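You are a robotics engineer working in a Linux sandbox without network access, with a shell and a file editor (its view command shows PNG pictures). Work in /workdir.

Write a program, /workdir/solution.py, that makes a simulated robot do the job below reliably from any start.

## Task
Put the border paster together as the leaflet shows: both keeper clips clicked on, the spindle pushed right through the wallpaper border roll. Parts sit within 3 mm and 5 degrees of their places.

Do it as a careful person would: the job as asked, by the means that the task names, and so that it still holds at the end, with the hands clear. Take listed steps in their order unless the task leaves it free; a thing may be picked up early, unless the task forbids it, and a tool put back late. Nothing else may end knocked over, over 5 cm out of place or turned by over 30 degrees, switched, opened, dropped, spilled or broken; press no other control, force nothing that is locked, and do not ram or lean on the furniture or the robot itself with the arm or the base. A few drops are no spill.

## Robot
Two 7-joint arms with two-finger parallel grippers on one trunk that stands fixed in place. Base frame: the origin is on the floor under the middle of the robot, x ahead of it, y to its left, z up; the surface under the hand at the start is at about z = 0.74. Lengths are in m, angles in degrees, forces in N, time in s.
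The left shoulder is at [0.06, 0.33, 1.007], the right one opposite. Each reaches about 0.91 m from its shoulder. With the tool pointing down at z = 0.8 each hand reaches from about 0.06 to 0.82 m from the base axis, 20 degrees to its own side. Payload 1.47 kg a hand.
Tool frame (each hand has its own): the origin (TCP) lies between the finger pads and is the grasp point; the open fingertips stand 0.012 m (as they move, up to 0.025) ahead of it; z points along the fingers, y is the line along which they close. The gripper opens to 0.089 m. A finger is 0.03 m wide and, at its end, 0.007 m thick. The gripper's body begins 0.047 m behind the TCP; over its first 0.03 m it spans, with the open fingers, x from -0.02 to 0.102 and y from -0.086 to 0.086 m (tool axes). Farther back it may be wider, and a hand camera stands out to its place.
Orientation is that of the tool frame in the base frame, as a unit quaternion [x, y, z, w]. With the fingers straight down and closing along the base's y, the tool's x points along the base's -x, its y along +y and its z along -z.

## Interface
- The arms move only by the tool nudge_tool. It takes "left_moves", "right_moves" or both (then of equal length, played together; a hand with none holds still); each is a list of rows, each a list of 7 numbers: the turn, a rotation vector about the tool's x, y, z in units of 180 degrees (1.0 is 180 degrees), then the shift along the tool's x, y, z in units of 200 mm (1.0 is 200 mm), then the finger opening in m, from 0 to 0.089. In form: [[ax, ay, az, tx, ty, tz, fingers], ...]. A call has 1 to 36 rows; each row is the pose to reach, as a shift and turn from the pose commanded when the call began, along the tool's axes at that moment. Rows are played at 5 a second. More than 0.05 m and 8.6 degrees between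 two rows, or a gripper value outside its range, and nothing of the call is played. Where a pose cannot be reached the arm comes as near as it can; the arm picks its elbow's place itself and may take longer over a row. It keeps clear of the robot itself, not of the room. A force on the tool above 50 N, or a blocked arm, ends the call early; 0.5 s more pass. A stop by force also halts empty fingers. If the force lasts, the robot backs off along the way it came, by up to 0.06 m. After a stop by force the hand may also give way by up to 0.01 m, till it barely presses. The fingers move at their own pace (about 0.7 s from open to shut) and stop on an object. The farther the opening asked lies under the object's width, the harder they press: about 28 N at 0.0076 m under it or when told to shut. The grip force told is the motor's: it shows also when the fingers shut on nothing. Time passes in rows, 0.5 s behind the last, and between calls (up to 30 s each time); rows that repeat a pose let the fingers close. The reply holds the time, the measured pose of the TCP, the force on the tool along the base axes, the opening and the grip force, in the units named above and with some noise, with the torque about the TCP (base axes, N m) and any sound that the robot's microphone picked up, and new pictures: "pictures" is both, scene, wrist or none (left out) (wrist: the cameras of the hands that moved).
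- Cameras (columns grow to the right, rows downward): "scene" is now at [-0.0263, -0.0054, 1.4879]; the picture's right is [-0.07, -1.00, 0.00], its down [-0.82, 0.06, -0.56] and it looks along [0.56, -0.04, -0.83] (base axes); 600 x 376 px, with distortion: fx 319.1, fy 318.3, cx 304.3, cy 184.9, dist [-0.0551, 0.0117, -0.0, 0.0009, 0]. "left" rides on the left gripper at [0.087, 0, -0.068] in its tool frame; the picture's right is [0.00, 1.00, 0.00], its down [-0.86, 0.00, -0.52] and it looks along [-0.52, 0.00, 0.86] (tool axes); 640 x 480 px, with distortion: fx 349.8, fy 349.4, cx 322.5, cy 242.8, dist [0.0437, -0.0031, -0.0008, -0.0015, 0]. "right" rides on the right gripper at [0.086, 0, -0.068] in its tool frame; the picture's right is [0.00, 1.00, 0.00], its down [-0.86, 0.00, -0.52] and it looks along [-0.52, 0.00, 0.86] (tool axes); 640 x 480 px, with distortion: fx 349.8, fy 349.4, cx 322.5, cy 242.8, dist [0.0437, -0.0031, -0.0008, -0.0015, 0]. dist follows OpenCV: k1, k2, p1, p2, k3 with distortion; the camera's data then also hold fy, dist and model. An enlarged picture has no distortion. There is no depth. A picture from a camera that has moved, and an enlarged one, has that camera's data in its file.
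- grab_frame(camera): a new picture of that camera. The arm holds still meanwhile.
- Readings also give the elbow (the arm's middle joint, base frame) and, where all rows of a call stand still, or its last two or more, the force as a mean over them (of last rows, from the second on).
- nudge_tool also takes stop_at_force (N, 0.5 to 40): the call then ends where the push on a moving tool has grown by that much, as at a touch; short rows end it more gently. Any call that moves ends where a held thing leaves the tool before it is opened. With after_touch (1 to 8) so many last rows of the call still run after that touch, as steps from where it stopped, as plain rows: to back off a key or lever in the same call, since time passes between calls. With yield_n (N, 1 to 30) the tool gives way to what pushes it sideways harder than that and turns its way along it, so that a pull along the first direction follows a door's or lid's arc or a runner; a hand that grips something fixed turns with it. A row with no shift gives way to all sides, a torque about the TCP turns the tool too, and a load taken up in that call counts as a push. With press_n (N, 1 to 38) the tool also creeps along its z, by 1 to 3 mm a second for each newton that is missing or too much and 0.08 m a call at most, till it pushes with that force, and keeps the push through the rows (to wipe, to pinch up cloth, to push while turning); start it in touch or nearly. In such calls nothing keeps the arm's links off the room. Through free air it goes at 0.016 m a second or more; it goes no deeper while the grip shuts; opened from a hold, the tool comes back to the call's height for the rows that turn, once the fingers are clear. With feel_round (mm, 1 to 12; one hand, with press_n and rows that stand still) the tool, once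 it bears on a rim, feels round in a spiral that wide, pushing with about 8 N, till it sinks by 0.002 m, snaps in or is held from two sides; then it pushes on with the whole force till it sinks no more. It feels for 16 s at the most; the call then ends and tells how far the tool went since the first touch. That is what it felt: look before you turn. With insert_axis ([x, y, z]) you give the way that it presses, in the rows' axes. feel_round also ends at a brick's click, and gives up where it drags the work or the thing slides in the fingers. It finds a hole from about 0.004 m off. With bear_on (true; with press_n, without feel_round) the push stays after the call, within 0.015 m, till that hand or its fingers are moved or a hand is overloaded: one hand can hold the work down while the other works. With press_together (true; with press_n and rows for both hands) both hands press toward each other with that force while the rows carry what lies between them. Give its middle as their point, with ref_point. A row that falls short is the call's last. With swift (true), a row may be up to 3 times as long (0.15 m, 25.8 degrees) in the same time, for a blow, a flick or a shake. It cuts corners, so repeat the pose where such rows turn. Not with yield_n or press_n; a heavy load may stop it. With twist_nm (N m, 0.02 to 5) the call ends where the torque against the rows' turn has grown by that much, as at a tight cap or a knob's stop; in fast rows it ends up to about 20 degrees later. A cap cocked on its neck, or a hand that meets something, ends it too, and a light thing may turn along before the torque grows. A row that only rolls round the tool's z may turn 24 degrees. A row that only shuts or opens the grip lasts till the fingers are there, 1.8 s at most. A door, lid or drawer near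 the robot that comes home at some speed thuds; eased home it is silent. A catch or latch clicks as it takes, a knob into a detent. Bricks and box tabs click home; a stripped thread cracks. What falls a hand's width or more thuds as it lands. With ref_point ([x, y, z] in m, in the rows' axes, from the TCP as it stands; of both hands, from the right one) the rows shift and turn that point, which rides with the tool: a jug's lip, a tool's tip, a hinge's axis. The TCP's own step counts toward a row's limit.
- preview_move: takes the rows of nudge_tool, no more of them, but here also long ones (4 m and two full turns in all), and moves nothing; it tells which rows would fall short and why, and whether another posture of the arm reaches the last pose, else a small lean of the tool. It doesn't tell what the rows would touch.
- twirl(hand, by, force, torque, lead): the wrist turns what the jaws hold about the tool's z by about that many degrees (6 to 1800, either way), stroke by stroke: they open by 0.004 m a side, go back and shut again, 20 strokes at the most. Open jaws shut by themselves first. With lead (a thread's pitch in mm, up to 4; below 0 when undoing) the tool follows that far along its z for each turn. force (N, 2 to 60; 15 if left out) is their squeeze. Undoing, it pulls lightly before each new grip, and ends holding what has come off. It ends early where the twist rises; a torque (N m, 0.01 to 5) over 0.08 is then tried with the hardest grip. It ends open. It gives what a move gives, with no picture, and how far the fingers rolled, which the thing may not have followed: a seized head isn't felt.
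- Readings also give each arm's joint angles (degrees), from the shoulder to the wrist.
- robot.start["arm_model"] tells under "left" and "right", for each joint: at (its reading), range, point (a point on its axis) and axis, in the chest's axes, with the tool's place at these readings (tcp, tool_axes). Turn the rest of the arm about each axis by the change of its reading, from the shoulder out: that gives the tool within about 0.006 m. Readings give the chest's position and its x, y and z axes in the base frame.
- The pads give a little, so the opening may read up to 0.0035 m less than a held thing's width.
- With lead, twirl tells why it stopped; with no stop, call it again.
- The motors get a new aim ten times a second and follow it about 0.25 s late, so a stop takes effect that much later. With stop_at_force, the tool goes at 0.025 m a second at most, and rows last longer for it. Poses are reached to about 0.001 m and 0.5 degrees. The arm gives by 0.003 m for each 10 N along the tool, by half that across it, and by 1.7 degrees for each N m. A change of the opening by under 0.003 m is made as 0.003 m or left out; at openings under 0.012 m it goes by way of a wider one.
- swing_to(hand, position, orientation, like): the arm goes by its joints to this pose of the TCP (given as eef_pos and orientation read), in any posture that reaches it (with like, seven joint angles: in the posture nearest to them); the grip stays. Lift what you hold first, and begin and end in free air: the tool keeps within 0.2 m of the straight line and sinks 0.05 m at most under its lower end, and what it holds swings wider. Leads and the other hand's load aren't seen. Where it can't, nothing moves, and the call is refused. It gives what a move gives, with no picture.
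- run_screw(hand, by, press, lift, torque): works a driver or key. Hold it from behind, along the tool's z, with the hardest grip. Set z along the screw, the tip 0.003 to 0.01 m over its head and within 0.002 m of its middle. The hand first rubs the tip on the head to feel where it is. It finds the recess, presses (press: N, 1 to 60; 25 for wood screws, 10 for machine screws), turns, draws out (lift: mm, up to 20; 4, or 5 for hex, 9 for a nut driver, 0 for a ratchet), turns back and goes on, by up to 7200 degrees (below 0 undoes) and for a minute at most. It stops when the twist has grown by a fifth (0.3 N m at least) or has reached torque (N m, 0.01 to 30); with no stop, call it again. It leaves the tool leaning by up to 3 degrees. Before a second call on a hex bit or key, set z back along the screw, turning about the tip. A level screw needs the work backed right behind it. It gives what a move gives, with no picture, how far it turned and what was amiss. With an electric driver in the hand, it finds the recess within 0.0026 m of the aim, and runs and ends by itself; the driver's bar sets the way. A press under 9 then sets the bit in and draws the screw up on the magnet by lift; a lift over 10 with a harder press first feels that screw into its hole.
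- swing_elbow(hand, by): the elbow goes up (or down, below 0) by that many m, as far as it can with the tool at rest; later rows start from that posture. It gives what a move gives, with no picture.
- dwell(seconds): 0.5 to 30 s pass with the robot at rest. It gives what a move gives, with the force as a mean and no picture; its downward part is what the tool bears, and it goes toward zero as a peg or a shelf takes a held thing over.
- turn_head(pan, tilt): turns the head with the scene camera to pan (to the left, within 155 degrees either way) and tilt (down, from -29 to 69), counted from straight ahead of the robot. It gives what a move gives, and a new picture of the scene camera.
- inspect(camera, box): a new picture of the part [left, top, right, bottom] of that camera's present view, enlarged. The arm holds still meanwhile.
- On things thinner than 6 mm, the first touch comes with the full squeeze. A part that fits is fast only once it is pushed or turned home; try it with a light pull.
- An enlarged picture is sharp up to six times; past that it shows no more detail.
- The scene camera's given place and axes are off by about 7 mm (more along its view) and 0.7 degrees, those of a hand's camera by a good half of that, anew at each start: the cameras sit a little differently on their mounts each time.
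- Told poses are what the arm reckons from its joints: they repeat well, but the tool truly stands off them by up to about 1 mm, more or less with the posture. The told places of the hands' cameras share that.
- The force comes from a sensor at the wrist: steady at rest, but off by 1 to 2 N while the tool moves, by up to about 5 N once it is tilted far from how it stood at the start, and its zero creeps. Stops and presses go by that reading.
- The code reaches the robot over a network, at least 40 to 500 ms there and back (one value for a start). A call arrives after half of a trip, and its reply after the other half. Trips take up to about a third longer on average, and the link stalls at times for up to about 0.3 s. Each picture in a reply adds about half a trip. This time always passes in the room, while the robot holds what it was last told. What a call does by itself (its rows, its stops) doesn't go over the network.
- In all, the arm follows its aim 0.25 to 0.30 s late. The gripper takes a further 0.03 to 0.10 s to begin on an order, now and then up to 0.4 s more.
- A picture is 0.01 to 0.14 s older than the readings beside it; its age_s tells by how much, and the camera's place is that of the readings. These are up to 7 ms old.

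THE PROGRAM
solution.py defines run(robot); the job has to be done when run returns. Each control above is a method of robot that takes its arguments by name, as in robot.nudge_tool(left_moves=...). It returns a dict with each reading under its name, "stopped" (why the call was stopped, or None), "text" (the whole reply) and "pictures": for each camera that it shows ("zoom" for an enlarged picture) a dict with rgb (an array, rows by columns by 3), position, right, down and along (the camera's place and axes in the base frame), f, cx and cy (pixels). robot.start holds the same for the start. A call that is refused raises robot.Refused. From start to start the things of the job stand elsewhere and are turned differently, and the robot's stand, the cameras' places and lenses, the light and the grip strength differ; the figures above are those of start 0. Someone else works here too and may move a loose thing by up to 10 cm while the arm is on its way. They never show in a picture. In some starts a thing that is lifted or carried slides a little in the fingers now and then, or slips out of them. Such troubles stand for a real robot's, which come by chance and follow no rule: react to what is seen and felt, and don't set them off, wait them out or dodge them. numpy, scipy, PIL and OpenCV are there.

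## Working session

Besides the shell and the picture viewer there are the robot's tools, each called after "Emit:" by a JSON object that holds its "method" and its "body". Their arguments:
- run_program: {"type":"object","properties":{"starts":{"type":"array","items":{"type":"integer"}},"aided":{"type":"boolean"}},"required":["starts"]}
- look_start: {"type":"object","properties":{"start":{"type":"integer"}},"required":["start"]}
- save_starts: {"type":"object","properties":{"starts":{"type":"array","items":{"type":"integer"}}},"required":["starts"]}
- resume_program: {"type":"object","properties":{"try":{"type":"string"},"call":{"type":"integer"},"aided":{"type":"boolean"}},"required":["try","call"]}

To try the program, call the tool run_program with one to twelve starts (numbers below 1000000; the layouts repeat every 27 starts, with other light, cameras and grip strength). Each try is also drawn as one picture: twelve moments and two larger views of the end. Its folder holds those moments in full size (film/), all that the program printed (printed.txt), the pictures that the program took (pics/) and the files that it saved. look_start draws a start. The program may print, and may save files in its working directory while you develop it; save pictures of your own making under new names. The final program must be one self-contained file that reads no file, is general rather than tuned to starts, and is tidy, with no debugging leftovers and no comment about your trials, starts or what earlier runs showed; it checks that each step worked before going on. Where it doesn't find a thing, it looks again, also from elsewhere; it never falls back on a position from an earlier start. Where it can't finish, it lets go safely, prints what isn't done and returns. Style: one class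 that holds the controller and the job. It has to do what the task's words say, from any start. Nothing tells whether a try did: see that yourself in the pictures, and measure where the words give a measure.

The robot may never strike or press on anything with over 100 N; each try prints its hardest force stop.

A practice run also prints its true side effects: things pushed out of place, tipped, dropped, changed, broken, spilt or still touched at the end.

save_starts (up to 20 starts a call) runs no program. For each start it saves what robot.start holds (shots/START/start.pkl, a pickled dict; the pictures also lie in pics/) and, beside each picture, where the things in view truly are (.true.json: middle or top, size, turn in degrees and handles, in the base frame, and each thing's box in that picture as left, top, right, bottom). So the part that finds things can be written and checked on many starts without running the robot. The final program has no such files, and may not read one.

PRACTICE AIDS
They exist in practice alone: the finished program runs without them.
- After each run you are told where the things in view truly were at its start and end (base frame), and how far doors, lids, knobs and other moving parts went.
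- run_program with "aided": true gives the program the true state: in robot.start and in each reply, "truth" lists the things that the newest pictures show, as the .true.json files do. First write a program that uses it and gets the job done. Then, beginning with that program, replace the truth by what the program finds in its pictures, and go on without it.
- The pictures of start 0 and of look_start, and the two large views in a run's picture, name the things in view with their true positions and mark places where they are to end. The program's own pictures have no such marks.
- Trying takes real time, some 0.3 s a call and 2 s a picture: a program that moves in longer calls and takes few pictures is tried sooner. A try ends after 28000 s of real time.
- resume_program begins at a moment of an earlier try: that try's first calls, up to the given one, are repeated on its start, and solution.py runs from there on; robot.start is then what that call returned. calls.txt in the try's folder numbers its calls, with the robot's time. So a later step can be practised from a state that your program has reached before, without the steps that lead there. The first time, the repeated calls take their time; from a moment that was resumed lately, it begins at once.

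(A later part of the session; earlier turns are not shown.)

Emit:
{"method": "run_program", "body": {"starts": [89,94,96,97,100,82], "aided": true}}

```text
start 89: the program ran to its end; ended at 934 s after 508 calls; force stops 0; side effects: bp keeper1 is still touched; bp keeper1 does not stay where it was left; picture: runs/020_start89/film.png
truly, at the start (base frame, m): paster frame middle [0.475, 0.03, 0.791], turned -90.0 degrees; paste trough middle [0.369, -0.143, 0.756], turned 99.0 degrees; white bearing block middle [0.295, -0.094, 0.752], turned 124.0 degrees; blue bearing block middle [0.306, 0.093, 0.757], turned 119.0 degrees; white bearing block middle [0.32, -0.281, 0.752], turned 38.0 degrees; blue bearing block middle [0.317, -0.339, 0.757], turned 79.0 degrees; ribbed paste roller middle [0.292, 0.276, 0.772], turned -85.0 degrees; press roller middle [0.362, 0.283, 0.772], turned -85.0 degrees; guide rod middle [0.56, 0.26, 0.747], turned 102.0 degrees; roll spindle middle [0.482, 0.287, 0.772], turned -85.0 degrees; wiper bar middle [0.605, -0.199, 0.75], turned 136.0 degrees; wallpaper border roll middle [0.516, -0.379, 0.766], turned -68.0 degrees; keeper clip middle [0.287, -0.211, 0.746], turned -155.0 degrees; keeper clip middle [0.381, -0.319, 0.746], turned -34.0 degrees; roller rest middle [0.387, 0.285, 0.758], turned -85.0 degrees
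truly, at the end (base frame, m): paster frame middle [0.473, 0.031, 0.791], turned -91.0 degrees; paste trough middle [0.438, 0.032, 0.764], turned -91.0 degrees; white bearing block middle [0.439, 0.11, 0.788], turned -91.0 degrees; blue bearing block middle [0.439, 0.11, 0.817], turned -90.0 degrees; white bearing block middle [0.436, -0.046, 0.788], turned -91.0 degrees; blue bearing block middle [0.435, -0.043, 0.847], turned 88.0 degrees; ribbed paste roller middle [0.438, 0.031, 0.792], turned 89.0 degrees; press roller middle [0.443, 0.033, 0.837], turned 93.0 degrees; guide rod middle [0.56, 0.26, 0.747], turned 102.0 degrees; roll spindle middle [0.482, 0.287, 0.772], turned -85.0 degrees; wiper bar middle [0.605, -0.199, 0.75], turned 136.0 degrees; wallpaper border roll middle [0.516, -0.379, 0.766], turned -68.0 degrees; keeper clip middle [0.439, 0.11, 0.841], turned 89.0 degrees; keeper clip middle [0.435, -0.055, 0.871], turned -92.0 degrees; green mailer left inner wall middle [0.386, -0.626, 0.741], turned to -0.0 degrees (shut 90.0, open 0.0); green mailer left wall top middle [0.386, -0.655, 0.741], turned to -0.0 degrees (shut 90.0, open 0.0)
truly, parts that move: green mailer left inner wall turns from 90 (shut) to 0 (open) degrees: -0 at the start, -0 to -0 on the way, -0 at the end; green mailer left wall top turns from 90 (shut) to 0 (open) degrees: -0 at the start, -0 to -0 on the way, -0 at the end
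Setback: the press roller slipped out of the fingers.
Setback: the clip 2 slipped out of the fingers.
Setback: the clip 2 does not go into its place.
Setback: the arm did not get to its pose.
Setback: found no way for the arm.
Setback: the fingers missed the clip 2.
Setback: found no way for the arm.
CRASH

start 94: the program ran to its end; ended at 287 s after 117 calls; force stops 0; side effects: none; picture: runs/020_start94/film.png
truly, at the start (base frame, m): paster frame middle [0.474, 0.02, 0.791], turned -84.0 degrees; paste trough middle [0.513, -0.411, 0.756], turned -176.0 degrees; white bearing block middle [0.377, 0.188, 0.752], turned -3.0 degrees; blue bearing block middle [0.417, -0.333, 0.757], turned 93.0 degrees; white bearing block middle [0.317, -0.081, 0.752], turned 20.0 degrees; blue bearing block middle [0.291, 0.107, 0.757], turned 30.0 degrees; ribbed paste roller middle [0.311, 0.337, 0.772], turned -100.0 degrees; press roller middle [0.38, 0.325, 0.772], turned -100.0 degrees; guide rod middle [0.56, 0.248, 0.747], turned -90.0 degrees; roll spindle middle [0.496, 0.298, 0.772], turned -100.0 degrees; wiper bar middle [0.494, -0.177, 0.75], turned -65.0 degrees; wallpaper border roll middle [0.524, -0.326, 0.766], turned 171.0 degrees; keeper clip middle [0.319, -0.201, 0.746], turned 44.0 degrees; keeper clip middle [0.393, -0.266, 0.746], turned 102.0 degrees; roller rest middle [0.404, 0.321, 0.758], turned -100.0 degrees; leaflet middle [0.731, 0.066, 0.873], turned -98.0 degrees
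truly, at the end (base frame, m): paster frame middle [0.474, 0.02, 0.791], turned -84.0 degrees; paste trough middle [0.439, 0.017, 0.764], turned 95.0 degrees; white bearing block middle [0.396, 0.155, 0.752], turned -37.0 degrees; blue bearing block middle [0.417, -0.333, 0.757], turned 93.0 degrees; white bearing block middle [0.431, 0.094, 0.788], turned 96.0 degrees; blue bearing block middle [0.291, 0.107, 0.757], turned 30.0 degrees; ribbed paste roller middle [0.311, 0.337, 0.772], turned -100.0 degrees; press roller middle [0.38, 0.325, 0.772], turned -100.0 degrees; guide rod middle [0.56, 0.248, 0.747], turned -90.0 degrees; roll spindle middle [0.496, 0.298, 0.772], turned -100.0 degrees; wiper bar middle [0.494, -0.177, 0.75], turned -65.0 degrees; wallpaper border roll middle [0.524, -0.326, 0.766], turned 171.0 degrees; keeper clip middle [0.319, -0.201, 0.746], turned 44.0 degrees; keeper clip middle [0.393, -0.266, 0.746], turned 102.0 degrees; roller rest middle [0.404, 0.321, 0.758], turned -100.0 degrees; yellow tester pot middle [0.395, -0.51, 0.755], turned -60.0 degrees
truly, parts that move: green mailer left inner wall turns from 90 (shut) to 0 (open) degrees: -0 at the start, -0 to -0 on the way, -0 at the end
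Setback: the white block 2 slipped out of the fingers.
Setback: found no way to take the white block.
Setback: found no way to take the white block.
Setback: found no way to take the white block.
Setback: found no way to take the white block.
Setback: found no way to take the white block.
CRASH

start 96: the program ran to its end; ended at 749 s after 186 calls; force stops 0; side effects: none; picture: runs/020_start96/film.png
truly, at the start (base frame, m): paster frame middle [0.482, 0.022, 0.791], turned 90.0 degrees; paste trough middle [0.442, -0.185, 0.756], turned -109.0 degrees; white bearing block middle [0.584, -0.167, 0.752], turned 40.0 degrees; blue bearing block middle [0.581, -0.24, 0.757], turned -139.0 degrees; white bearing block middle [0.294, -0.038, 0.752], turned -92.0 degrees; blue bearing block middle [0.493, -0.328, 0.757], turned 137.0 degrees; ribbed paste roller middle [0.297, 0.233, 0.762], turned -89.0 degrees; press roller middle [0.408, 0.237, 0.772], turned -90.0 degrees; guide rod middle [0.441, 0.233, 0.753], turned 10.0 degrees; roll spindle middle [0.528, 0.23, 0.772], turned -90.0 degrees; wiper bar middle [0.285, -0.367, 0.75], turned -100.0 degrees; wallpaper border roll middle [0.494, -0.47, 0.766], turned 167.0 degrees; keeper clip middle [0.333, -0.192, 0.746], turned -55.0 degrees; keeper clip middle [0.406, -0.324, 0.746], turned -94.0 degrees; roller rest middle [0.433, 0.237, 0.758], turned -90.0 degrees
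truly, at the end (base frame, m): paster frame middle [0.482, 0.022, 0.791], turned 90.0 degrees; paste trough middle [0.517, 0.022, 0.764], turned -90.0 degrees; white bearing block middle [0.584, -0.167, 0.752], turned 40.0 degrees; blue bearing block middle [0.581, -0.24, 0.757], turned -139.0 degrees; white bearing block middle [0.461, -0.002, 0.757], turned 119.0 degrees; blue bearing block middle [0.493, -0.328, 0.757], turned 137.0 degrees; ribbed paste roller middle [0.297, 0.233, 0.762], turned -89.0 degrees; press roller middle [0.408, 0.237, 0.772], turned -90.0 degrees; guide rod middle [0.441, 0.233, 0.753], turned 10.0 degrees; roll spindle middle [0.528, 0.23, 0.772], turned -90.0 degrees; wiper bar middle [0.285, -0.367, 0.75], turned -100.0 degrees; wallpaper border roll middle [0.494, -0.47, 0.766], turned 167.0 degrees; keeper clip middle [0.333, -0.192, 0.746], turned -55.0 degrees; keeper clip middle [0.406, -0.324, 0.746], turned -94.0 degrees; roller rest middle [0.433, 0.237, 0.758], turned -90.0 degrees; yellow tester pot middle [0.445, -0.56, 0.755], turned -60.0 degrees
truly, parts that move: green mailer left inner wall turns from 90 (shut) to 0 (open) degrees: -0 at the start, -0 to -0 on the way, -0 at the end
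Setback: the white block 1 slipped out of the fingers.
Setback: found no way to take the white block.
Setback: found no way to take the white block.
Setback: found no way to take the white block.
Setback: found no way to take the white block.
CRASH

start 97: the program ran to its end; ended at 249 s after 107 calls; force stops 0; side effects: none; picture: runs/020_start97/film.png
truly, at the start (base frame, m): paster frame middle [0.527, 0.089, 0.791], turned 102.0 degrees; paste trough middle [0.582, -0.111, 0.756], turned -98.0 degrees; white bearing block middle [0.383, -0.316, 0.752], turned 91.0 degrees; blue bearing block middle [0.426, -0.272, 0.757], turned 178.0 degrees; white bearing block middle [0.401, -0.04, 0.752], turned 93.0 degrees; blue bearing block middle [0.32, 0.11, 0.757], turned 68.0 degrees; ribbed paste roller middle [0.382, 0.319, 0.772], turned -73.0 degrees; press roller middle [0.449, 0.339, 0.772], turned -73.0 degrees; guide rod middle [0.552, 0.396, 0.751], turned 39.0 degrees; roll spindle middle [0.566, 0.367, 0.772], turned -73.0 degrees; wiper bar middle [0.751, -0.152, 0.75], turned 21.0 degrees; wallpaper border roll middle [0.495, -0.331, 0.766], turned 76.0 degrees; keeper clip middle [0.347, -0.215, 0.746], turned 30.0 degrees; keeper clip middle [0.528, -0.248, 0.746], turned -91.0 degrees; roller rest middle [0.473, 0.346, 0.758], turned -73.0 degrees; leaflet middle [0.768, 0.161, 0.873], turned -92.0 degrees
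truly, at the end (base frame, m): paster frame middle [0.527, 0.089, 0.791], turned 102.0 degrees; paste trough middle [0.561, 0.097, 0.764], turned -78.0 degrees; white bearing block middle [0.458, -0.121, 0.749], turned -84.0 degrees; blue bearing block middle [0.426, -0.272, 0.757], turned 178.0 degrees; white bearing block middle [0.577, 0.02, 0.788], turned -78.0 degrees; blue bearing block middle [0.32, 0.11, 0.757], turned 68.0 degrees; ribbed paste roller middle [0.382, 0.319, 0.772], turned -73.0 degrees; press roller middle [0.449, 0.339, 0.772], turned -73.0 degrees; guide rod middle [0.552, 0.396, 0.751], turned 39.0 degrees; roll spindle middle [0.566, 0.367, 0.772], turned -73.0 degrees; wiper bar middle [0.751, -0.152, 0.75], turned 21.0 degrees; wallpaper border roll middle [0.495, -0.331, 0.766], turned 76.0 degrees; keeper clip middle [0.347, -0.215, 0.746], turned 30.0 degrees; keeper clip middle [0.528, -0.248, 0.746], turned -91.0 degrees; leaflet middle [0.768, 0.161, 0.873], turned -92.0 degrees; roller rest middle [0.473, 0.346, 0.758], turned -73.0 degrees
truly, parts that move: green mailer left wall top turns from 90 (shut) to 0 (open) degrees: -0 at the start, -0 to -0 on the way, -0 at the end; green mailer left inner wall turns from 90 (shut) to 0 (open) degrees: -0 at the start, -0 to -0 on the way, -0 at the end
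Setback: the white block 1 slipped out of the fingers.
Setback: found no way to take the white block.
Setback: found no way to take the white block.
Setback: found no way to take the white block.
Setback: found no way to take the white block.
CRASH

start 100: the program ran to its end; ended at 1082 s after 345 calls; force stops 0; side effects: none; picture: runs/020_start100/film.png
truly, at the start (base frame, m): paster frame middle [0.353, -0.004, 0.791], turned 174.0 degrees; paste trough middle [0.503, -0.155, 0.756], turned 89.0 degrees; white bearing block middle [0.582, -0.153, 0.752], turned -111.0 degrees; blue bearing block middle [0.469, -0.296, 0.757], turned -62.0 degrees; white bearing block middle [0.263, -0.362, 0.752], turned -141.0 degrees; blue bearing block middle [0.379, -0.361, 0.757], turned 144.0 degrees; ribbed paste roller middle [0.285, 0.305, 0.772], turned -105.0 degrees; press roller middle [0.353, 0.287, 0.772], turned -105.0 degrees; guide rod middle [0.483, 0.251, 0.75], turned -173.0 degrees; roll spindle middle [0.467, 0.249, 0.772], turned -105.0 degrees; wiper bar middle [0.561, -0.436, 0.75], turned -141.0 degrees; wallpaper border roll middle [0.377, -0.47, 0.766], turned -165.0 degrees; keeper clip middle [0.406, -0.269, 0.746], turned -44.0 degrees; keeper clip middle [0.32, -0.301, 0.746], turned -120.0 degrees; roller rest middle [0.377, 0.28, 0.758], turned -105.0 degrees; leaflet middle [0.737, 0.007, 0.873], turned -87.0 degrees
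truly, at the end (base frame, m): paster frame middle [0.353, -0.004, 0.791], turned 174.0 degrees; paste trough middle [0.357, 0.031, 0.764], turned -6.0 degrees; white bearing block middle [0.435, 0.023, 0.788], turned -6.0 degrees; blue bearing block middle [0.469, -0.296, 0.757], turned -62.0 degrees; white bearing block middle [0.261, -0.362, 0.752], turned -140.0 degrees; blue bearing block middle [0.379, -0.361, 0.757], turned 144.0 degrees; ribbed paste roller middle [0.285, 0.305, 0.772], turned -105.0 degrees; press roller middle [0.353, 0.287, 0.772], turned -105.0 degrees; guide rod middle [0.483, 0.251, 0.75], turned -173.0 degrees; roll spindle middle [0.467, 0.249, 0.772], turned -105.0 degrees; wiper bar middle [0.561, -0.436, 0.75], turned -141.0 degrees; wallpaper border roll middle [0.377, -0.47, 0.766], turned -165.0 degrees; keeper clip middle [0.406, -0.269, 0.746], turned -44.0 degrees; keeper clip middle [0.32, -0.301, 0.746], turned -120.0 degrees; yellow tester pot middle [0.395, -0.56, 0.755], turned -60.0 degrees; green mailer left inner wall middle [0.336, -0.676, 0.741], turned to -0.0 degrees (shut 90.0, open 0.0)
truly, parts that move: green mailer left inner wall turns from 90 (shut) to 0 (open) degrees: -0 at the start, -0 to -0 on the way, -0 at the end
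Setback: the trough slipped out of the fingers.
Setback: the trough slipped out of the fingers.
Setback: found no way for the arm.
Setback: found no way for the arm.
Setback: found no way for the arm.
Setback: found no way for the arm.
Setback: found no way for the arm.
CRASH

start 82: the program ran to its end; ended at 556 s after 227 calls; force stops 0; side effects: none; picture: runs/020_start82/film.png
truly, at the start (base frame, m): paster frame middle [0.421, 0.008, 0.791], turned -89.0 degrees; paste trough middle [0.414, -0.205, 0.756], turned -92.0 degrees; white bearing block middle [0.262, -0.044, 0.752], turned -99.0 degrees; blue bearing block middle [0.348, -0.343, 0.757], turned -137.0 degrees; white bearing block middle [0.371, -0.398, 0.752], turned -82.0 degrees; blue bearing block middle [0.264, 0.011, 0.757], turned 171.0 degrees; ribbed paste roller middle [0.377, 0.262, 0.772], turned -80.0 degrees; press roller middle [0.446, 0.274, 0.772], turned -80.0 degrees; guide rod middle [0.256, 0.259, 0.747], turned 113.0 degrees; roll spindle middle [0.565, 0.288, 0.772], turned -80.0 degrees; wiper bar middle [0.607, -0.229, 0.75], turned 89.0 degrees; wallpaper border roll middle [0.448, -0.46, 0.766], turned 86.0 degrees; keeper clip middle [0.264, -0.322, 0.746], turned -77.0 degrees; keeper clip middle [0.309, -0.459, 0.746], turned -71.0 degrees; roller rest middle [0.471, 0.278, 0.758], turned -80.0 degrees
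truly, at the end (base frame, m): paster frame middle [0.421, 0.008, 0.791], turned -89.0 degrees; paste trough middle [0.386, 0.008, 0.764], turned 91.0 degrees; white bearing block middle [0.385, 0.086, 0.788], turned 91.0 degrees; blue bearing block middle [0.348, -0.343, 0.757], turned -137.0 degrees; white bearing block middle [0.387, -0.071, 0.788], turned 91.0 degrees; ribbed paste roller middle [0.386, 0.006, 0.792], turned -89.0 degrees; press roller middle [0.446, 0.274, 0.772], turned -80.0 degrees; guide rod middle [0.256, 0.259, 0.747], turned 113.0 degrees; roll spindle middle [0.565, 0.288, 0.772], turned -80.0 degrees; wiper bar middle [0.607, -0.229, 0.75], turned 89.0 degrees; wallpaper border roll middle [0.448, -0.46, 0.766], turned 86.0 degrees; keeper clip middle [0.264, -0.322, 0.746], turned -77.0 degrees; keeper clip middle [0.309, -0.459, 0.746], turned -71.0 degrees; roller rest middle [0.471, 0.278, 0.758], turned -80.0 degrees; yellow tester pot middle [0.395, -0.56, 0.755], turned -60.0 degrees; green mailer left inner wall middle [0.336, -0.676, 0.741], turned to -0.0 degrees (shut 90.0, open 0.0)
truly, parts that move: green mailer left inner wall turns from 90 (shut) to 0 (open) degrees: -0 at the start, -0 to -0 on the way, -0 at the end; green mailer left lid wing turns from 90 (shut) to 0 (open) degrees: 0 at the start, 0 to 0 on the way, 0 at the end
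Setback: the paste roller slipped out of the fingers.
CRASH
```

```bash
cd /workdir; for s in 89 94 96 97 100 82; do echo == $s; grep -E "PRINT|TUMBLED|DROP|ASIDE|END|REFUSED|Error|NOTSEEN" runs/020_start$s/log.txt | cut -c1-210 | head -24; done
```

```text
== 89
[339] DROP press roller #166 0.97
[342] PRINT Setback: the press roller slipped out of the fingers.
[358]   #175 NOTSEEN 0.23/475 [0.2, -0.1, -0.0, -0.0, 0.7, 0.2] true [1, 0, -101]
[373]   #182 TUMBLED press roller None true [([0.435, 0.039, 0.841], 86.0, 24)] 4s
[380]   #184 TUMBLED press roller [0.435, 0.039, 0.841] yaw -94 tilt 5 slope -0.04 0.81/949 true [([0.435, 0.039, 0.841], 86.0, 24)] 4s
[444] DROP clip 2 #212 0.69
[447] PRINT Setback: the clip 2 slipped out of the fingers.
[467]   #225 TUMBLED clip [0.368, -0.009, 0.754] yaw 105 tilt 15 slope -0.06 0.89/794 true [([0.287, -0.211, 0.746], -155.0, 0), ([0.368, -0.009, 0.754], -75.0, 164)] 5s
[742] PRINT Setback: the clip 2 does not go into its place.
[798] PRINT Setback: the arm did not get to its pose.
[840] PRINT Setback: found no way for the arm.
[877] PRINT Setback: the fingers missed the clip 2.
[895]   #492 NOTSEEN 0.32/570 [0.4, 0.8, -0.5, -0.6, -0.4, -0.7] true [-1, 0, 11]
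[934] PRINT Setback: found no way for the arm.
    if sum(FAILS) > 4: raise KeyError('gave up')
KeyError: 'gave up'
[934] END cpu 346 MB 465
== 94
[145] DROP white block 2 #68 0.36
[148] PRINT Setback: the white block 2 slipped out of the fingers.
[178]   #81 TUMBLED white block [0.396, 0.155, 0.752] yaw 143 tilt 179 slope 0.01 0.81/782 true [([0.396, 0.155, 0.752], -37.0, 0), ([0.317, -0.081, 0.752], 20.0, 0)] 5s
[218] PRINT Setback: found no way to take the white block.
[233] PRINT Setback: found no way to take the white block.
[250] PRINT Setback: found no way to take the white block.
[269] PRINT Setback: found no way to take the white block.
[286] PRINT Setback: found no way to take the white block.
    if sum(FAILS) > 4: raise KeyError('gave up')
KeyError: 'gave up'
[286] END cpu 260 MB 435
== 96
[160] DROP white block 1 #67 0.87
[164] PRINT Setback: the white block 1 slipped out of the fingers.
[184]   #80 TUMBLED white block None true [([0.584, -0.167, 0.752], 40.0, 0), ([0.461, -0.002, 0.757], 119.0, 90)] 5s
[193]   #82 TUMBLED white block None true [([0.584, -0.167, 0.752], 40.0, 0), ([0.461, -0.002, 0.757], 119.0, 90)] 7s
[203]   #84 TUMBLED white block None true [([0.584, -0.167, 0.752], 40.0, 0), ([0.461, -0.002, 0.757], 119.0, 90)] 7s
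[213]   #86 TUMBLED white block None true [([0.584, -0.167, 0.752], 40.0, 0), ([0.461, -0.002, 0.757], 119.0, 90)] 7s
[224]   #88 TUMBLED white block None true [([0.584, -0.167, 0.752], 40.0, 0), ([0.461, -0.002, 0.757], 119.0, 90)] 7s
[235]   #90 TUMBLED white block None true [([0.584, -0.167, 0.752], 40.0, 0), ([0.461, -0.002, 0.757], 119.0, 90)] 7s
[246]   #92 TUMBLED white block None true [([0.584, -0.167, 0.752], 40.0, 0), ([0.461, -0.002, 0.757], 119.0, 90)] 7s
[257]   #94 TUMBLED white block None true [([0.584, -0.167, 0.752], 40.0, 0), ([0.461, -0.002, 0.757], 119.0, 90)] 7s
[268]   #96 TUMBLED white block None true [([0.584, -0.167, 0.752], 40.0, 0), ([0.461, -0.002, 0.757], 119.0, 90)] 7s
[287]   #99 TUMBLED white block [0.461, -0.002, 0.757] yaw 108 tilt 90 slope 1.00 0.77/1037 true [([0.584, -0.167, 0.752], 40.0, 0), ([0.461, -0.002, 0.757], 119.0, 90)] 7s
[287] PRINT Setback: found no way to take the white block.
[328]   #108 TUMBLED white block None true [([0.584, -0.167, 0.752], 40.0, 0), ([0.461, -0.002, 0.757], 119.0, 90)] 6s
[339]   #110 TUMBLED white block None true [([0.584, -0.167, 0.752], 40.0, 0), ([0.461, -0.002, 0.757], 119.0, 90)] 6s
[353]   #112 TUMBLED white block None true [([0.584, -0.167, 0.752], 40.0, 0), ([0.461, -0.002, 0.757], 119.0, 90)] 6s
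[366]   #114 TUMBLED white block None true [([0.584, -0.167, 0.752], 40.0, 0), ([0.461, -0.002, 0.757], 119.0, 90)] 7s
[380]   #117 TUMBLED white block None true [([0.584, -0.167, 0.752], 40.0, 0), ([0.461, -0.002, 0.757], 119.0, 90)] 7s
[390]   #119 TUMBLED white block None true [([0.584, -0.167, 0.752], 40.0, 0), ([0.461, -0.002, 0.757], 119.0, 90)] 7s
[403]   #121 TUMBLED white block None true [([0.584, -0.167, 0.752], 40.0, 0), ([0.461, -0.002, 0.757], 119.0, 90)] 7s
[414]   #123 TUMBLED white block None true [([0.584, -0.167, 0.752], 40.0, 0), ([0.461, -0.002, 0.757], 119.0, 90)] 7s
[424]   #125 TUMBLED white block None true [([0.584, -0.167, 0.752], 40.0, 0), ([0.461, -0.002, 0.757], 119.0, 90)] 7s
[444] PRINT Setback: found no way to take the white block.
[485]   #137 TUMBLED white block None true [([0.584, -0.167, 0.752], 40.0, 0), ([0.461, -0.002, 0.757], 119.0, 90)] 5s
== 97
[205] DROP white block 1 #89 0.45
[209] PRINT Setback: the white block 1 slipped out of the fingers.
[228]   #101 TUMBLED white block [0.457, -0.122, 0.749] yaw 136 tilt 89 slope 1.00 0.86/937 true [([0.458, -0.121, 0.749], -84.0, 90), ([0.577, 0.02, 0.788], -78.0, 0)] 4s
[228] PRINT Setback: found no way to take the white block.
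[239] PRINT Setback: found no way to take the white block.
[244] PRINT Setback: found no way to take the white block.
[249] PRINT Setback: found no way to take the white block.
    if sum(FAILS) > 4: raise KeyError('gave up')
KeyError: 'gave up'
[249] END cpu 246 MB 441
== 100
[130] DROP trough #48 0.75
[134] PRINT Setback: the trough slipped out of the fingers.
[154]   #60 TUMBLED trough None true [([0.35, 0.002, 0.784], 132.0, 19)] 3s
[160]   #62 TUMBLED trough None true [([0.35, 0.002, 0.784], 132.0, 19)] 4s
[167]   #64 TUMBLED trough None true [([0.35, 0.002, 0.784], 132.0, 19)] 4s
[174]   #66 TUMBLED trough None true [([0.35, 0.002, 0.784], 132.0, 19)] 6s
[187]   #69 TUMBLED trough None true [([0.35, 0.002, 0.784], 132.0, 19)] 6s
[204]   #72 TUMBLED trough None true [([0.35, 0.002, 0.784], 132.0, 19)] 6s
[215]   #74 TUMBLED trough None true [([0.35, 0.002, 0.784], 132.0, 19)] 6s
[229]   #78 TUMBLED trough None true [([0.35, 0.002, 0.784], 132.0, 19)] 8s
[242]   #80 TUMBLED trough None true [([0.35, 0.002, 0.784], 132.0, 19)] 8s
[257]   #83 TUMBLED trough None true [([0.35, 0.002, 0.784], 132.0, 19)] 6s
[272]   #87 TUMBLED trough None true [([0.35, 0.002, 0.784], 132.0, 19)] 7s
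[286]   #90 TUMBLED trough None true [([0.35, 0.002, 0.784], 132.0, 19)] 6s
[296]   #92 TUMBLED trough None true [([0.35, 0.002, 0.784], 132.0, 19)] 5s
[306]   #94 TUMBLED trough None true [([0.35, 0.002, 0.784], 132.0, 19)] 6s
[321]   #97 TUMBLED trough None true [([0.35, 0.002, 0.784], 132.0, 19)] 6s
[335]   #99 TUMBLED trough None true [([0.35, 0.002, 0.784], 132.0, 19)] 6s
[349]   #102 TUMBLED trough None true [([0.35, 0.002, 0.784], 132.0, 19)] 5s
[349]    REFUSED swing_to it found no way there; nothing moved
[358]    REFUSED swing_to it found no way there; nothing moved
[363]   #106 TUMBLED trough None true [([0.35, 0.002, 0.784], 132.0, 19)] 5s
[372]   #108 TUMBLED trough None true [([0.35, 0.002, 0.784], 132.0, 19)] 5s
[385]   #111 TUMBLED trough None true [([0.35, 0.002, 0.784], 132.0, 19)] 6s
== 82
[251] DROP paste roller #106 0.81
[254] PRINT Setback: the paste roller slipped out of the fingers.
[342]   #144 TUMBLED blue block None true [([0.348, -0.343, 0.757], -137.0, 0), ([0.224, -0.002, 0.055], -116.0, 90)] 0s
[346]   #146 TUMBLED blue block None true [([0.348, -0.343, 0.757], -137.0, 0), ([0.224, -0.002, 0.055], -116.0, 90)] 0s
[350]   #148 TUMBLED blue block None true [([0.348, -0.343, 0.757], -137.0, 0), ([0.224, -0.002, 0.055], -116.0, 90)] 0s
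[356]   #151 TUMBLED blue block None true [([0.348, -0.343, 0.757], -137.0, 0), ([0.224, -0.002, 0.055], -116.0, 90)] 0s
[365]   #154 TUMBLED blue block None true [([0.348, -0.343, 0.757], -137.0, 0), ([0.224, -0.002, 0.055], -116.0, 90)] 0s
[368]   #156 TUMBLED blue block None true [([0.348, -0.343, 0.757], -137.0, 0), ([0.224, -0.002, 0.055], -116.0, 90)] 0s
[373]   #158 TUMBLED blue block None true [([0.348, -0.343, 0.757], -137.0, 0), ([0.224, -0.002, 0.055], -116.0, 90)] 0s
[378]   #160 TUMBLED blue block None true [([0.348, -0.343, 0.757], -137.0, 0), ([0.224, -0.002, 0.055], -116.0, 90)] 0s
[383]   #162 TUMBLED blue block None true [([0.348, -0.343, 0.757], -137.0, 0), ([0.224, -0.002, 0.055], -116.0, 90)] 0s
[391]   #165 TUMBLED blue block None true [([0.348, -0.343, 0.757], -137.0, 0), ([0.224, -0.002, 0.055], -116.0, 90)] 0s
[405]   #167 TUMBLED blue block None true [([0.348, -0.343, 0.757], -137.0, 0), ([0.224, -0.002, 0.055], -116.0, 90)] 0s
[412]   #170 TUMBLED blue block None true [([0.348, -0.343, 0.757], -137.0, 0), ([0.224, -0.002, 0.055], -116.0, 90)] 0s
[416]   #172 TUMBLED blue block None true [([0.348, -0.343, 0.757], -137.0, 0), ([0.224, -0.002, 0.055], -116.0, 90)] 0s
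[419]   #174 TUMBLED blue block None true [([0.348, -0.343, 0.757], -137.0, 0), ([0.224, -0.002, 0.055], -116.0, 90)] 0s
[426]   #177 TUMBLED blue block None true [([0.348, -0.343, 0.757], -137.0, 0), ([0.224, -0.002, 0.055], -116.0, 90)] 0s
[432]   #179 TUMBLED blue block None true [([0.348, -0.343, 0.757], -137.0, 0), ([0.224, -0.002, 0.055], -116.0, 90)] 0s
[440]   #182 TUMBLED blue block None true [([0.348, -0.343, 0.757], -137.0, 0), ([0.224, -0.002, 0.055], -116.0, 90)] 0s
[444]   #184 TUMBLED blue block None true [([0.348, -0.343, 0.757], -137.0, 0), ([0.224, -0.002, 0.055], -116.0, 90)] 0s
[446]   #186 TUMBLED blue block None true [([0.348, -0.343, 0.757], -137.0, 0), ([0.224, -0.002, 0.055], -116.0, 90)] 0s
[455]   #189 TUMBLED blue block None true [([0.348, -0.343, 0.757], -137.0, 0), ([0.224, -0.002, 0.055], -116.0, 90)] 0s
[460]   #191 TUMBLED blue block None true [([0.348, -0.343, 0.757], -137.0, 0), ([0.224, -0.002, 0.055], -116.0, 90)] 0s
[474]   #194 TUMBLED blue block None true [([0.348, -0.343, 0.757], -137.0, 0), ([0.224, -0.002, 0.055], -116.0, 90)] 0s
```

```bash
cd /workdir && ls && ls dev runs && cat dev/build.sh && wc -l dev/p*.py && cat dev/p1_geom.py dev/p2_models.py
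```

```text
__pycache__
dev
pics
runs
shots
solution.py
start0
tmp
dev:
ba.py
ba2.py
build.sh
ccheck.py
cstat.py
dims.py
drop.py
dry.py
hooks.py
lg.sh
lib.py
lst.py
mini.py
mont.py
off.py
p1_geom.py
p2_models.py
p3_vision.py
p4_arm.py
p5_find.py
p6_job.py
rect.py
rv.py
show.py
st.py
sub.py
surv.py
t1.py
t10.py
t11.py
t12.py
t2.py
t3.py
t4.py
t5.py
t6.py
t7.py
t8.py
t9.py
truth.py
tsurv.py
tsurv.sh
vs.py
x.py
x1.py
x_survey.py

runs:
002_start0
003_start0
004_start0
005_start0
006_start0
007_start0
008_start0
009_start0
010_start0
011_start0
012_start0
013_start0
013_start1
013_start5
013_start9
014_start29
014_start30
014_start31
014_start33
014_start34
014_start35
014_start37
014_start39
014_start40
014_start42
014_start44
014_start45
015_start54
015_start55
015_start56
015_start57
015_start59
015_start63
015_start64
015_start66
015_start68
015_start71
015_start72
015_start73
016_start57
016_start59
016_start63
016_start64
016_start66
016_start72
017_start72
018_start68
019_start83
019_start85
019_start87
019_start88
019_start89
019_start92
020_start100
020_start82
020_start89
020_start94
020_start96
020_start97
#!/bin/bash
# build.sh [dev [extra]]
cd /workdir/dev
cat p1_geom.py p2_models.py p3_vision.py p4_arm.py p5_find.py p6_job.py > ../solution.py
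if [ "$1" = dev ]; then cat truth.py hooks.py >> ../solution.py; [ -n "$2" ] && cat "$2" >> ../solution.py; fi
python3 -m py_compile ../solution.py && wc -l ../solution.py
   171 dev/p1_geom.py
   136 dev/p2_models.py
   188 dev/p3_vision.py
   246 dev/p4_arm.py
   405 dev/p5_find.py
   885 dev/p6_job.py
  2031 total
"""Assembles the border paster as its leaflet shows.

Every part is a small solid model. Parts are found by colour and measured by
fitting the model's edges to pictures of the hand cameras. Just above its place
a carried part and the frame are measured in the same picture, and the part is
then lowered under force watch.

Poses are 4x4 matrices in metres; the models are written down in millimetres.
"""
import itertools
from types import SimpleNamespace

import cv2
import numpy as np
from scipy.optimize import least_squares
from scipy.spatial import ConvexHull, cKDTree
from scipy.spatial.transform import Rotation

MM = 0.001
DEG = np.pi / 180
HANDS = ("left", "right")


# ---------------------------------------------------------------- poses

def shift(x=0.0, y=0.0, z=0.0):
    pose = np.eye(4)
    pose[:3, 3] = x, y, z
    return pose


def twist(vector):
    """The pose of a rotation vector followed by a shift (six numbers)."""
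    pose = shift(*vector[3:])
    pose[:3, :3] = cv2.Rodrigues(np.array(vector[:3], float))[0]
    return pose


def untwist(pose):
    return np.r_[Rotation.from_matrix(pose[:3, :3]).as_rotvec(), pose[:3, 3]]


def turn(axis, degrees):
    return twist(np.eye(6)["xyz".index(axis)] * degrees * DEG)


def inverse(pose):
    return np.linalg.inv(pose)


def apply(pose, points):
    return np.asarray(points) @ pose[:3, :3].T + pose[:3, 3]


def unit(vectors):
    return vectors / (np.linalg.norm(vectors, axis=-1, keepdims=True) + 1e-12)


def heading(vector):
    return np.arctan2(vector[1], vector[0]) / DEG


def angle(first, second):
    return np.arccos(np.clip(unit(first) @ unit(second), -1, 1)) / DEG


def at(pose, point):
    """The pose's axes, set at another point."""
    moved = pose.copy()
    moved[:3, 3] = point
    return moved


# ---------------------------------------------------------------- solid models

def box(xs, ys, zs):
    return np.array(list(itertools.product(xs, ys, zs)), float)


def bar(xs, profile):
    """A convex (y, z) profile drawn out along x."""
    return np.array([(x, y, z) for x in xs for y, z in profile], float)


def mirrored(solids, axis, middle=0.0):
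    copies = [solid.copy() for solid in solids]
    for solid in copies:
        solid[:, axis] = 2 * middle - solid[:, axis]
    return solids + copies


def lathe(profile, rings=(), pose=np.eye(4)):
    """A turned piece: (x, radius) steps, and (x, radius) rings that show as edges."""
    return SimpleNamespace(profile=np.array(profile) * MM, rings=np.array(rings).reshape(-1, 2) * MM, pose=pose)


def both_ends(half):
    return [(-x, r) for x, r in half[::-1]] + list(half)


def circle(x, radius, count):
    phase = np.arange(count) * 2 * np.pi / count
    return np.c_[np.full(count, x), radius * np.cos(phase), radius * np.sin(phase)]


def along(start, end, step):
    count = max(1, int(np.linalg.norm(end - start) / step))
    return start + np.outer((np.arange(count) + 0.5) / count, end - start)


def depth_in(shape, points):
    """How far each point lies inside the model (below zero: outside)."""
    heights = points @ shape.planes[:, :3].T + shape.planes[:, 3]
    return -np.maximum.reduceat(heights, shape.firsts, axis=1).min(axis=1)


def sharp_edges(hull, step):
    """Yields points on the hull's edges with their direction and the two faces' normals."""
    for face, neighbours in enumerate(hull.neighbors):
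        for other in neighbours[neighbours > face]:
            first, second = hull.equations[face, :3], hull.equations[other, :3]
            if first @ second < 0.94:
                start, end = hull.points[np.intersect1d(hull.simplices[face], hull.simplices[other])]
                for point in along(start, end, step):
                    yield point, unit(end - start), first, second


def skin_points(hull, step):
    points = []
    for a, b, c in hull.points[hull.simplices]:
        count = int(max(np.linalg.norm(b - a), np.linalg.norm(c - a), np.linalg.norm(c - b)) / step) + 1
        u, v = np.mgrid[:count + 1, :count + 1].reshape(2, -1) / count
        points.append((a + np.outer(u, b - a) + np.outer(v, c - a))[u + v <= 1.0001])
    return np.vstack(points)


def model(blocks=(), lathes=(), step=2.0):
    """A union of convex blocks and turned pieces, with what sight and planning need of it."""
    step *= MM
    hulls = [ConvexHull(block * MM) for block in blocks]
    edges = [edge for hull in hulls for edge in sharp_edges(hull, step)]
    for piece in lathes:
        for (x0, r0), (x1, r1) in zip(piece.profile, piece.profile[1:]):
            if x1 > x0:
                hulls.append(ConvexHull(apply(piece.pose, np.vstack([circle(x0, r0, 16), circle(x1, r1, 16)]))))
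    planes = [np.unique(hull.equations.round(7), axis=0) for hull in hulls]
    shape = SimpleNamespace(solids=[hull.points for hull in hulls], planes=np.vstack(planes), lathes=lathes, step=step,
                            riders=[], firsts=np.cumsum([0] + [len(rows) for rows in planes[:-1]]))
    points, ways = [], []
    if edges:
        point, way, first, second = map(np.array, zip(*edges))
        free = np.ones(len(point), bool)
        for a, b in ((first, second), (second, first)):
            on_face = unit(a * np.sum(a * b, axis=1, keepdims=True) - b)
            free &= depth_in(shape, point + (0.1 * a + 0.2 * on_face) * MM) < 0
        points.append(point[free])
        ways.append(way[free])
    for piece in lathes:
        for x, radius in piece.rings:
            ring = circle(x, radius, max(12, int(2 * np.pi * radius / step)))
            points.append(apply(piece.pose, ring))
            ways.append(unit(np.cross([1, 0, 0], ring)) @ piece.pose[:3, :3].T)
    shape.edge_points, shape.edge_ways = np.vstack(points), np.vstack(ways)
    skin = np.vstack([skin_points(hull, 2 * MM if step < 4 * MM else step) for hull in hulls])
    shape.skin = skin[np.unique((skin / (3 * MM)).round(), axis=0, return_index=True)[1]]
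    shape.corners = np.vstack(shape.solids)
    shape.bounds = np.array([[shape.corners.min(axis=0), shape.corners.max(axis=0)]])
    shape.radius = np.linalg.norm(shape.corners, axis=1).max()
    return shape


# The frame's axes: x across to the spindle knob's side, y to the back, z up from the table.
WALL_X, TOWER_Y, WIPER_Y, ROD_Y, ROLL_Y = 78.0, -34.9, -82.8, 16.2, 68.0
FLOOR_Z, SLOT_Z, POST_Z, WIPER_Z, ROD_Z, HOLE_Z = 7.0, 35.1, 93.1, 45.1, 55.5, 44.0
REST_NOTCHES = (-95.0, -25.0, 35.0, 95.0)
REST_AXLE_Z = 32.0
# Thinner shafts are bright steel. Their flanks mirror the table, so they are drawn as thin as they look.
STEEL_RADIUS, STEEL_GIRTH = 6.0, 1.33


def upright(xs, front, back, foot, top, bevel_front=0.0, bevel_back=0.0):
    return bar(xs, [(front, foot), (back, foot), (back, top - bevel_back), (back - bevel_back, top),
                    (front + bevel_front, top), (front, top - bevel_front)])


def frame_model():
    xs, low, high, end = (72.05, 83.9), 65.2, 71.1, 104.8
    side = [upright(xs, -end, WIPER_Y - 3, 0, low, 0, 1.5),
            upright(xs, WIPER_Y - 3, WIPER_Y + 3, 0, WIPER_Z),
            upright(xs, WIPER_Y + 3, TOWER_Y - 27.9, 0, low, 1.5),
            upright(xs, TOWER_Y - 27.9, TOWER_Y - 12.55, 0, POST_Z, 0, 1.5),
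            upright(xs, TOWER_Y - 12.55, TOWER_Y + 12.55, 0, SLOT_Z),
            upright(xs, TOWER_Y + 12.55, TOWER_Y + 27.9, 0, POST_Z, 1.5),
            upright(xs, TOWER_Y + 27.9, ROD_Y - 4.5, 0, high, 0, 1.2),
            upright(xs, ROD_Y - 4.5, ROD_Y + 4.5, 0, ROD_Z),
            upright(xs, ROD_Y + 4.5, end, 0, high, 1.2),
            box((36.1, 47.9), (ROLL_Y - 28, ROLL_Y + 28), (FLOOR_Z, 17.3)),
            upright((ROLL_Y - 12, ROLL_Y + 12), 54.5, 58.4, FLOOR_Z, 33, 3)[:, [1, 0, 2]],
            upright((TOWER_Y - 12, TOWER_Y + 12), 66, 71.1, FLOOR_Z, 14.1, 2.7)[:, [1, 0, 2]]]
    side += mirrored([upright((36.1, 47.9), ROLL_Y + 28, ROLL_Y + 32.8, FLOOR_Z, 45.4, 2.8)], 1, ROLL_Y)
    side += mirrored([upright((30, 59.9), TOWER_Y + 28.6, TOWER_Y + 33.7, FLOOR_Z, 14.1, 2.6)], 1, TOWER_Y)
    pins = [lathe([(0, 2.5), (8.7, 2.5), (9.9, 1.5)], [(9.9, 1.5)], shift(x * MM, y * MM, POST_Z * MM) @ turn("y", -90))
            for x in (-WALL_X, WALL_X) for y in (TOWER_Y - 20.5, TOWER_Y + 20.5)]
    mouths = lathe([], [(xs[1], 6.5), (-xs[0], 6.5)], shift(0, ROLL_Y * MM, HOLE_Z * MM))
    return model(mirrored(side, 0) + [box((-xs[0], xs[0]), (-end, end), (0, FLOOR_Z))], pins + [mouths], 3.0)


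def block_model(height):
    top, foot, seat = height / 2 - 0.2, 0.2 - height / 2, height / 2 - 11
    half = [upright((-6.5, 6.5), 4.45, 11.9, foot, top, 1.3)]
    half += mirrored([upright((6.5, 9.35), 4.45, 15.85, foot, top, 1.3)], 0)
    return model(mirrored(half, 1) + [box((-9.35, 9.35), (-4.45, 4.45), (foot, seat))], step=1.0)


def trough_model():
    zs = (-16.4, 16.4)
    long_wall = np.array([(side * x, y, z) for side in (-1, 1) for x, y in ((65.2, 25.2), (62.7, 27.7)) for z in zs])
    return model(mirrored([long_wall], 1) + mirrored([box((62.6, 65.2), (-25.2, 25.2), zs)], 0)
                 + [box((-62.6, 62.6), (-25.2, 25.2), (zs[0], -14))])


def roller_model(radius):
    half = [(60, radius), (60, 9.5), (68, 5), (68, 3.1), (91, 3.1)]
    return model(lathes=[lathe(both_ends(half), both_ends([(60, radius), (68, 5), (91, 3.1)]))])


def rest_model():
    ends = [-114.8] + [y + side for y in REST_NOTCHES for side in (-4.6, 4.6)] + [114.8]
    rail = [box((73, 82.9), ys, (0, 27.8 if index % 2 else 35.7)) for index, ys in enumerate(zip(ends, ends[1:]))]
    return model(mirrored(rail, 0) + mirrored([box((-73, 73), (55.2, 74.9), (0, 5.8))], 1), step=3.0)


def clip_model():
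    holes = [lathe([], [(x, 3.0) for x in (-5.8, 5.8)], shift(y=y * MM) @ turn("y", -90)) for y in (-20.5, 20.5)]
    return model([box((-8.92, 8.92), (-27.85, 27.85), (-5.8, 5.8))], holes, 1.0)


def wiper_model():
    blade = [(-7, -9.8), (7, -9.8), (7, 1.8), (1, 9.8), (-1, 9.8), (-7, 1.8)]
    return model([bar((-70.5, 70.5), blade)] + mirrored([box((70.5, 88.7), (-2.4, 2.4), (-9.8, 1.8))], 0))


def turned_model(profile, rings, pose=np.eye(4)):
    return model(lathes=[lathe(profile, rings, pose)])


def pinch(axis, width, depth, x=0.0, y=0.0, z=0.0, cost=0.0):
    """A way to hold a thing: the axis to close along, and how far the fingertips go past a point of it."""
    return SimpleNamespace(axis="xyz".index(axis), width=width * MM, depth=depth * MM,
                           point=np.array([x, y, z]) * MM, cost=cost)


def kind(shape, colour, count=1, pinches=(), slide=0.0, lead=0.0, axle_heights=(), two_way=True):
    """A sort of thing. Those with axle heights are round about x; two-way ones may be turned end for end.

    slide is how far a grip may lie off its point, lead how far above its place a part first meets the frame.
    """
    return SimpleNamespace(shape=shape, colour=colour, count=count, pinches=pinches, slide=slide * MM,
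                           lead=lead * MM, axle_heights=np.array(axle_heights) * MM, round=bool(axle_heights),
                           twins=[turn("z", 0), turn("z", 180)][:1 + two_way])


def make_kinds():
    rod = both_ends([(69, 5.2), (71, 4), (71, 3.1), (89, 3.1)])
    spindle = [(-101, 1.5), (-96, 3.1), (78, 3.1), (78, 10.7), (100, 10.7)]
    roll_rings = both_ends([(42.6, 26.5), (47.4, 26.5), (53, 26.5), (53, 8)])
    kinds = {
        "leaflet": kind(model([bar((-212, 212), [(0, 0), (152, 264), (191, 0)])], step=8.0), "printed", two_way=False),
        "frame": kind(frame_model(), "green", two_way=False,
                      pinches=[pinch("x", 11.9, 8, x, y, z, cost) for x in (-WALL_X, WALL_X)
                               for y, z, cost in ((60, 64, 0), (-107, 57, 0.3))]),
        "rest": kind(rest_model(), "wood", two_way=False),
        "trough": kind(trough_model(), "yellow", 1, [pinch("y", 55.4, 4), pinch("z", 32.8, 4)], 30, 8),
        "paste roller": kind(roller_model(21.8), "pale", 1, [pinch("y", 43.6, 6)], 20, 14,
                             (21.8, REST_AXLE_Z)),
        "roll": kind(turned_model([(-53, 26.5), (53, 26.5)], roll_rings), "printed", 1,
                     [pinch("y", 53, 8)], 10, 8, (26.5,)),
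        "press roller": kind(roller_model(12), "dark", 1, [pinch("y", 24, 8)], 20, 14, (12, REST_AXLE_Z)),
        "wiper": kind(wiper_model(), "red", 1, [pinch("y", 14, 3, z=-4), pinch("z", 19.6, 4)], 30, 20),
        "pot": kind(turned_model([(-15, 20), (15, 20)], [(-15, 20), (15, 20)], turn("y", -90)), "yellow"),
        "spindle": kind(turned_model(spindle, [(-101, 1.5), (-96, 3.1), (78, 10.7), (100, 10.7)]), "grey", 1,
                        [pinch("y", 21.6, 6, x=97.5), pinch("y", 7.8, 4, x=10)], 0, 0, (7, REST_AXLE_Z), False),
        "rod": kind(turned_model(rod, both_ends([(71, 4), (89, 3.1)])), "grey", 1, [pinch("y", 13.8, 4.5)],
                    40, 16, (10, REST_AXLE_Z)),
        "clip": kind(clip_model(), "orange", 2,
                     [pinch("x", 17.8, 3.5), pinch("y", 55.7, 3.5, cost=3), pinch("z", 11.6, 5)], 8, 10),
        "blue block": kind(block_model(33.5), "blue", 2,
                           [pinch("x", 18.7, 1), pinch("y", 31.7, 4), pinch("z", 33.1, 4)], 0, 35),
        "white block": kind(block_model(24), "pale", 2,
                            [pinch("x", 18.7, 4), pinch("y", 31.7, 4), pinch("z", 23.6, 4)], 0, 59)}
    for name, sort in kinds.items():
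        sort.name = name
    return kinds


def make_steps():
    """The leaflet's steps: each part's name and its place in the frame."""
    def single(name, y, z, x=0.0):
        return [(name, shift(x * MM, y * MM, z * MM))]

    def pair(name, z):
        return single(name, TOWER_Y, z, -WALL_X) + single(name, TOWER_Y, z, WALL_X)

    return (single("trough", TOWER_Y, 24) + pair("white block", 47.7) + single("paste roller", TOWER_Y, 52)
            + pair("blue block", 76.6) + single("press roller", TOWER_Y, 85.7) + pair("clip", 100)
            + single("wiper", WIPER_Y, 55.8) + single("rod", ROD_Y, 60) + single("roll", ROLL_Y, 44)
            + single("spindle", ROLL_Y, HOLE_Z, 5.8))
```

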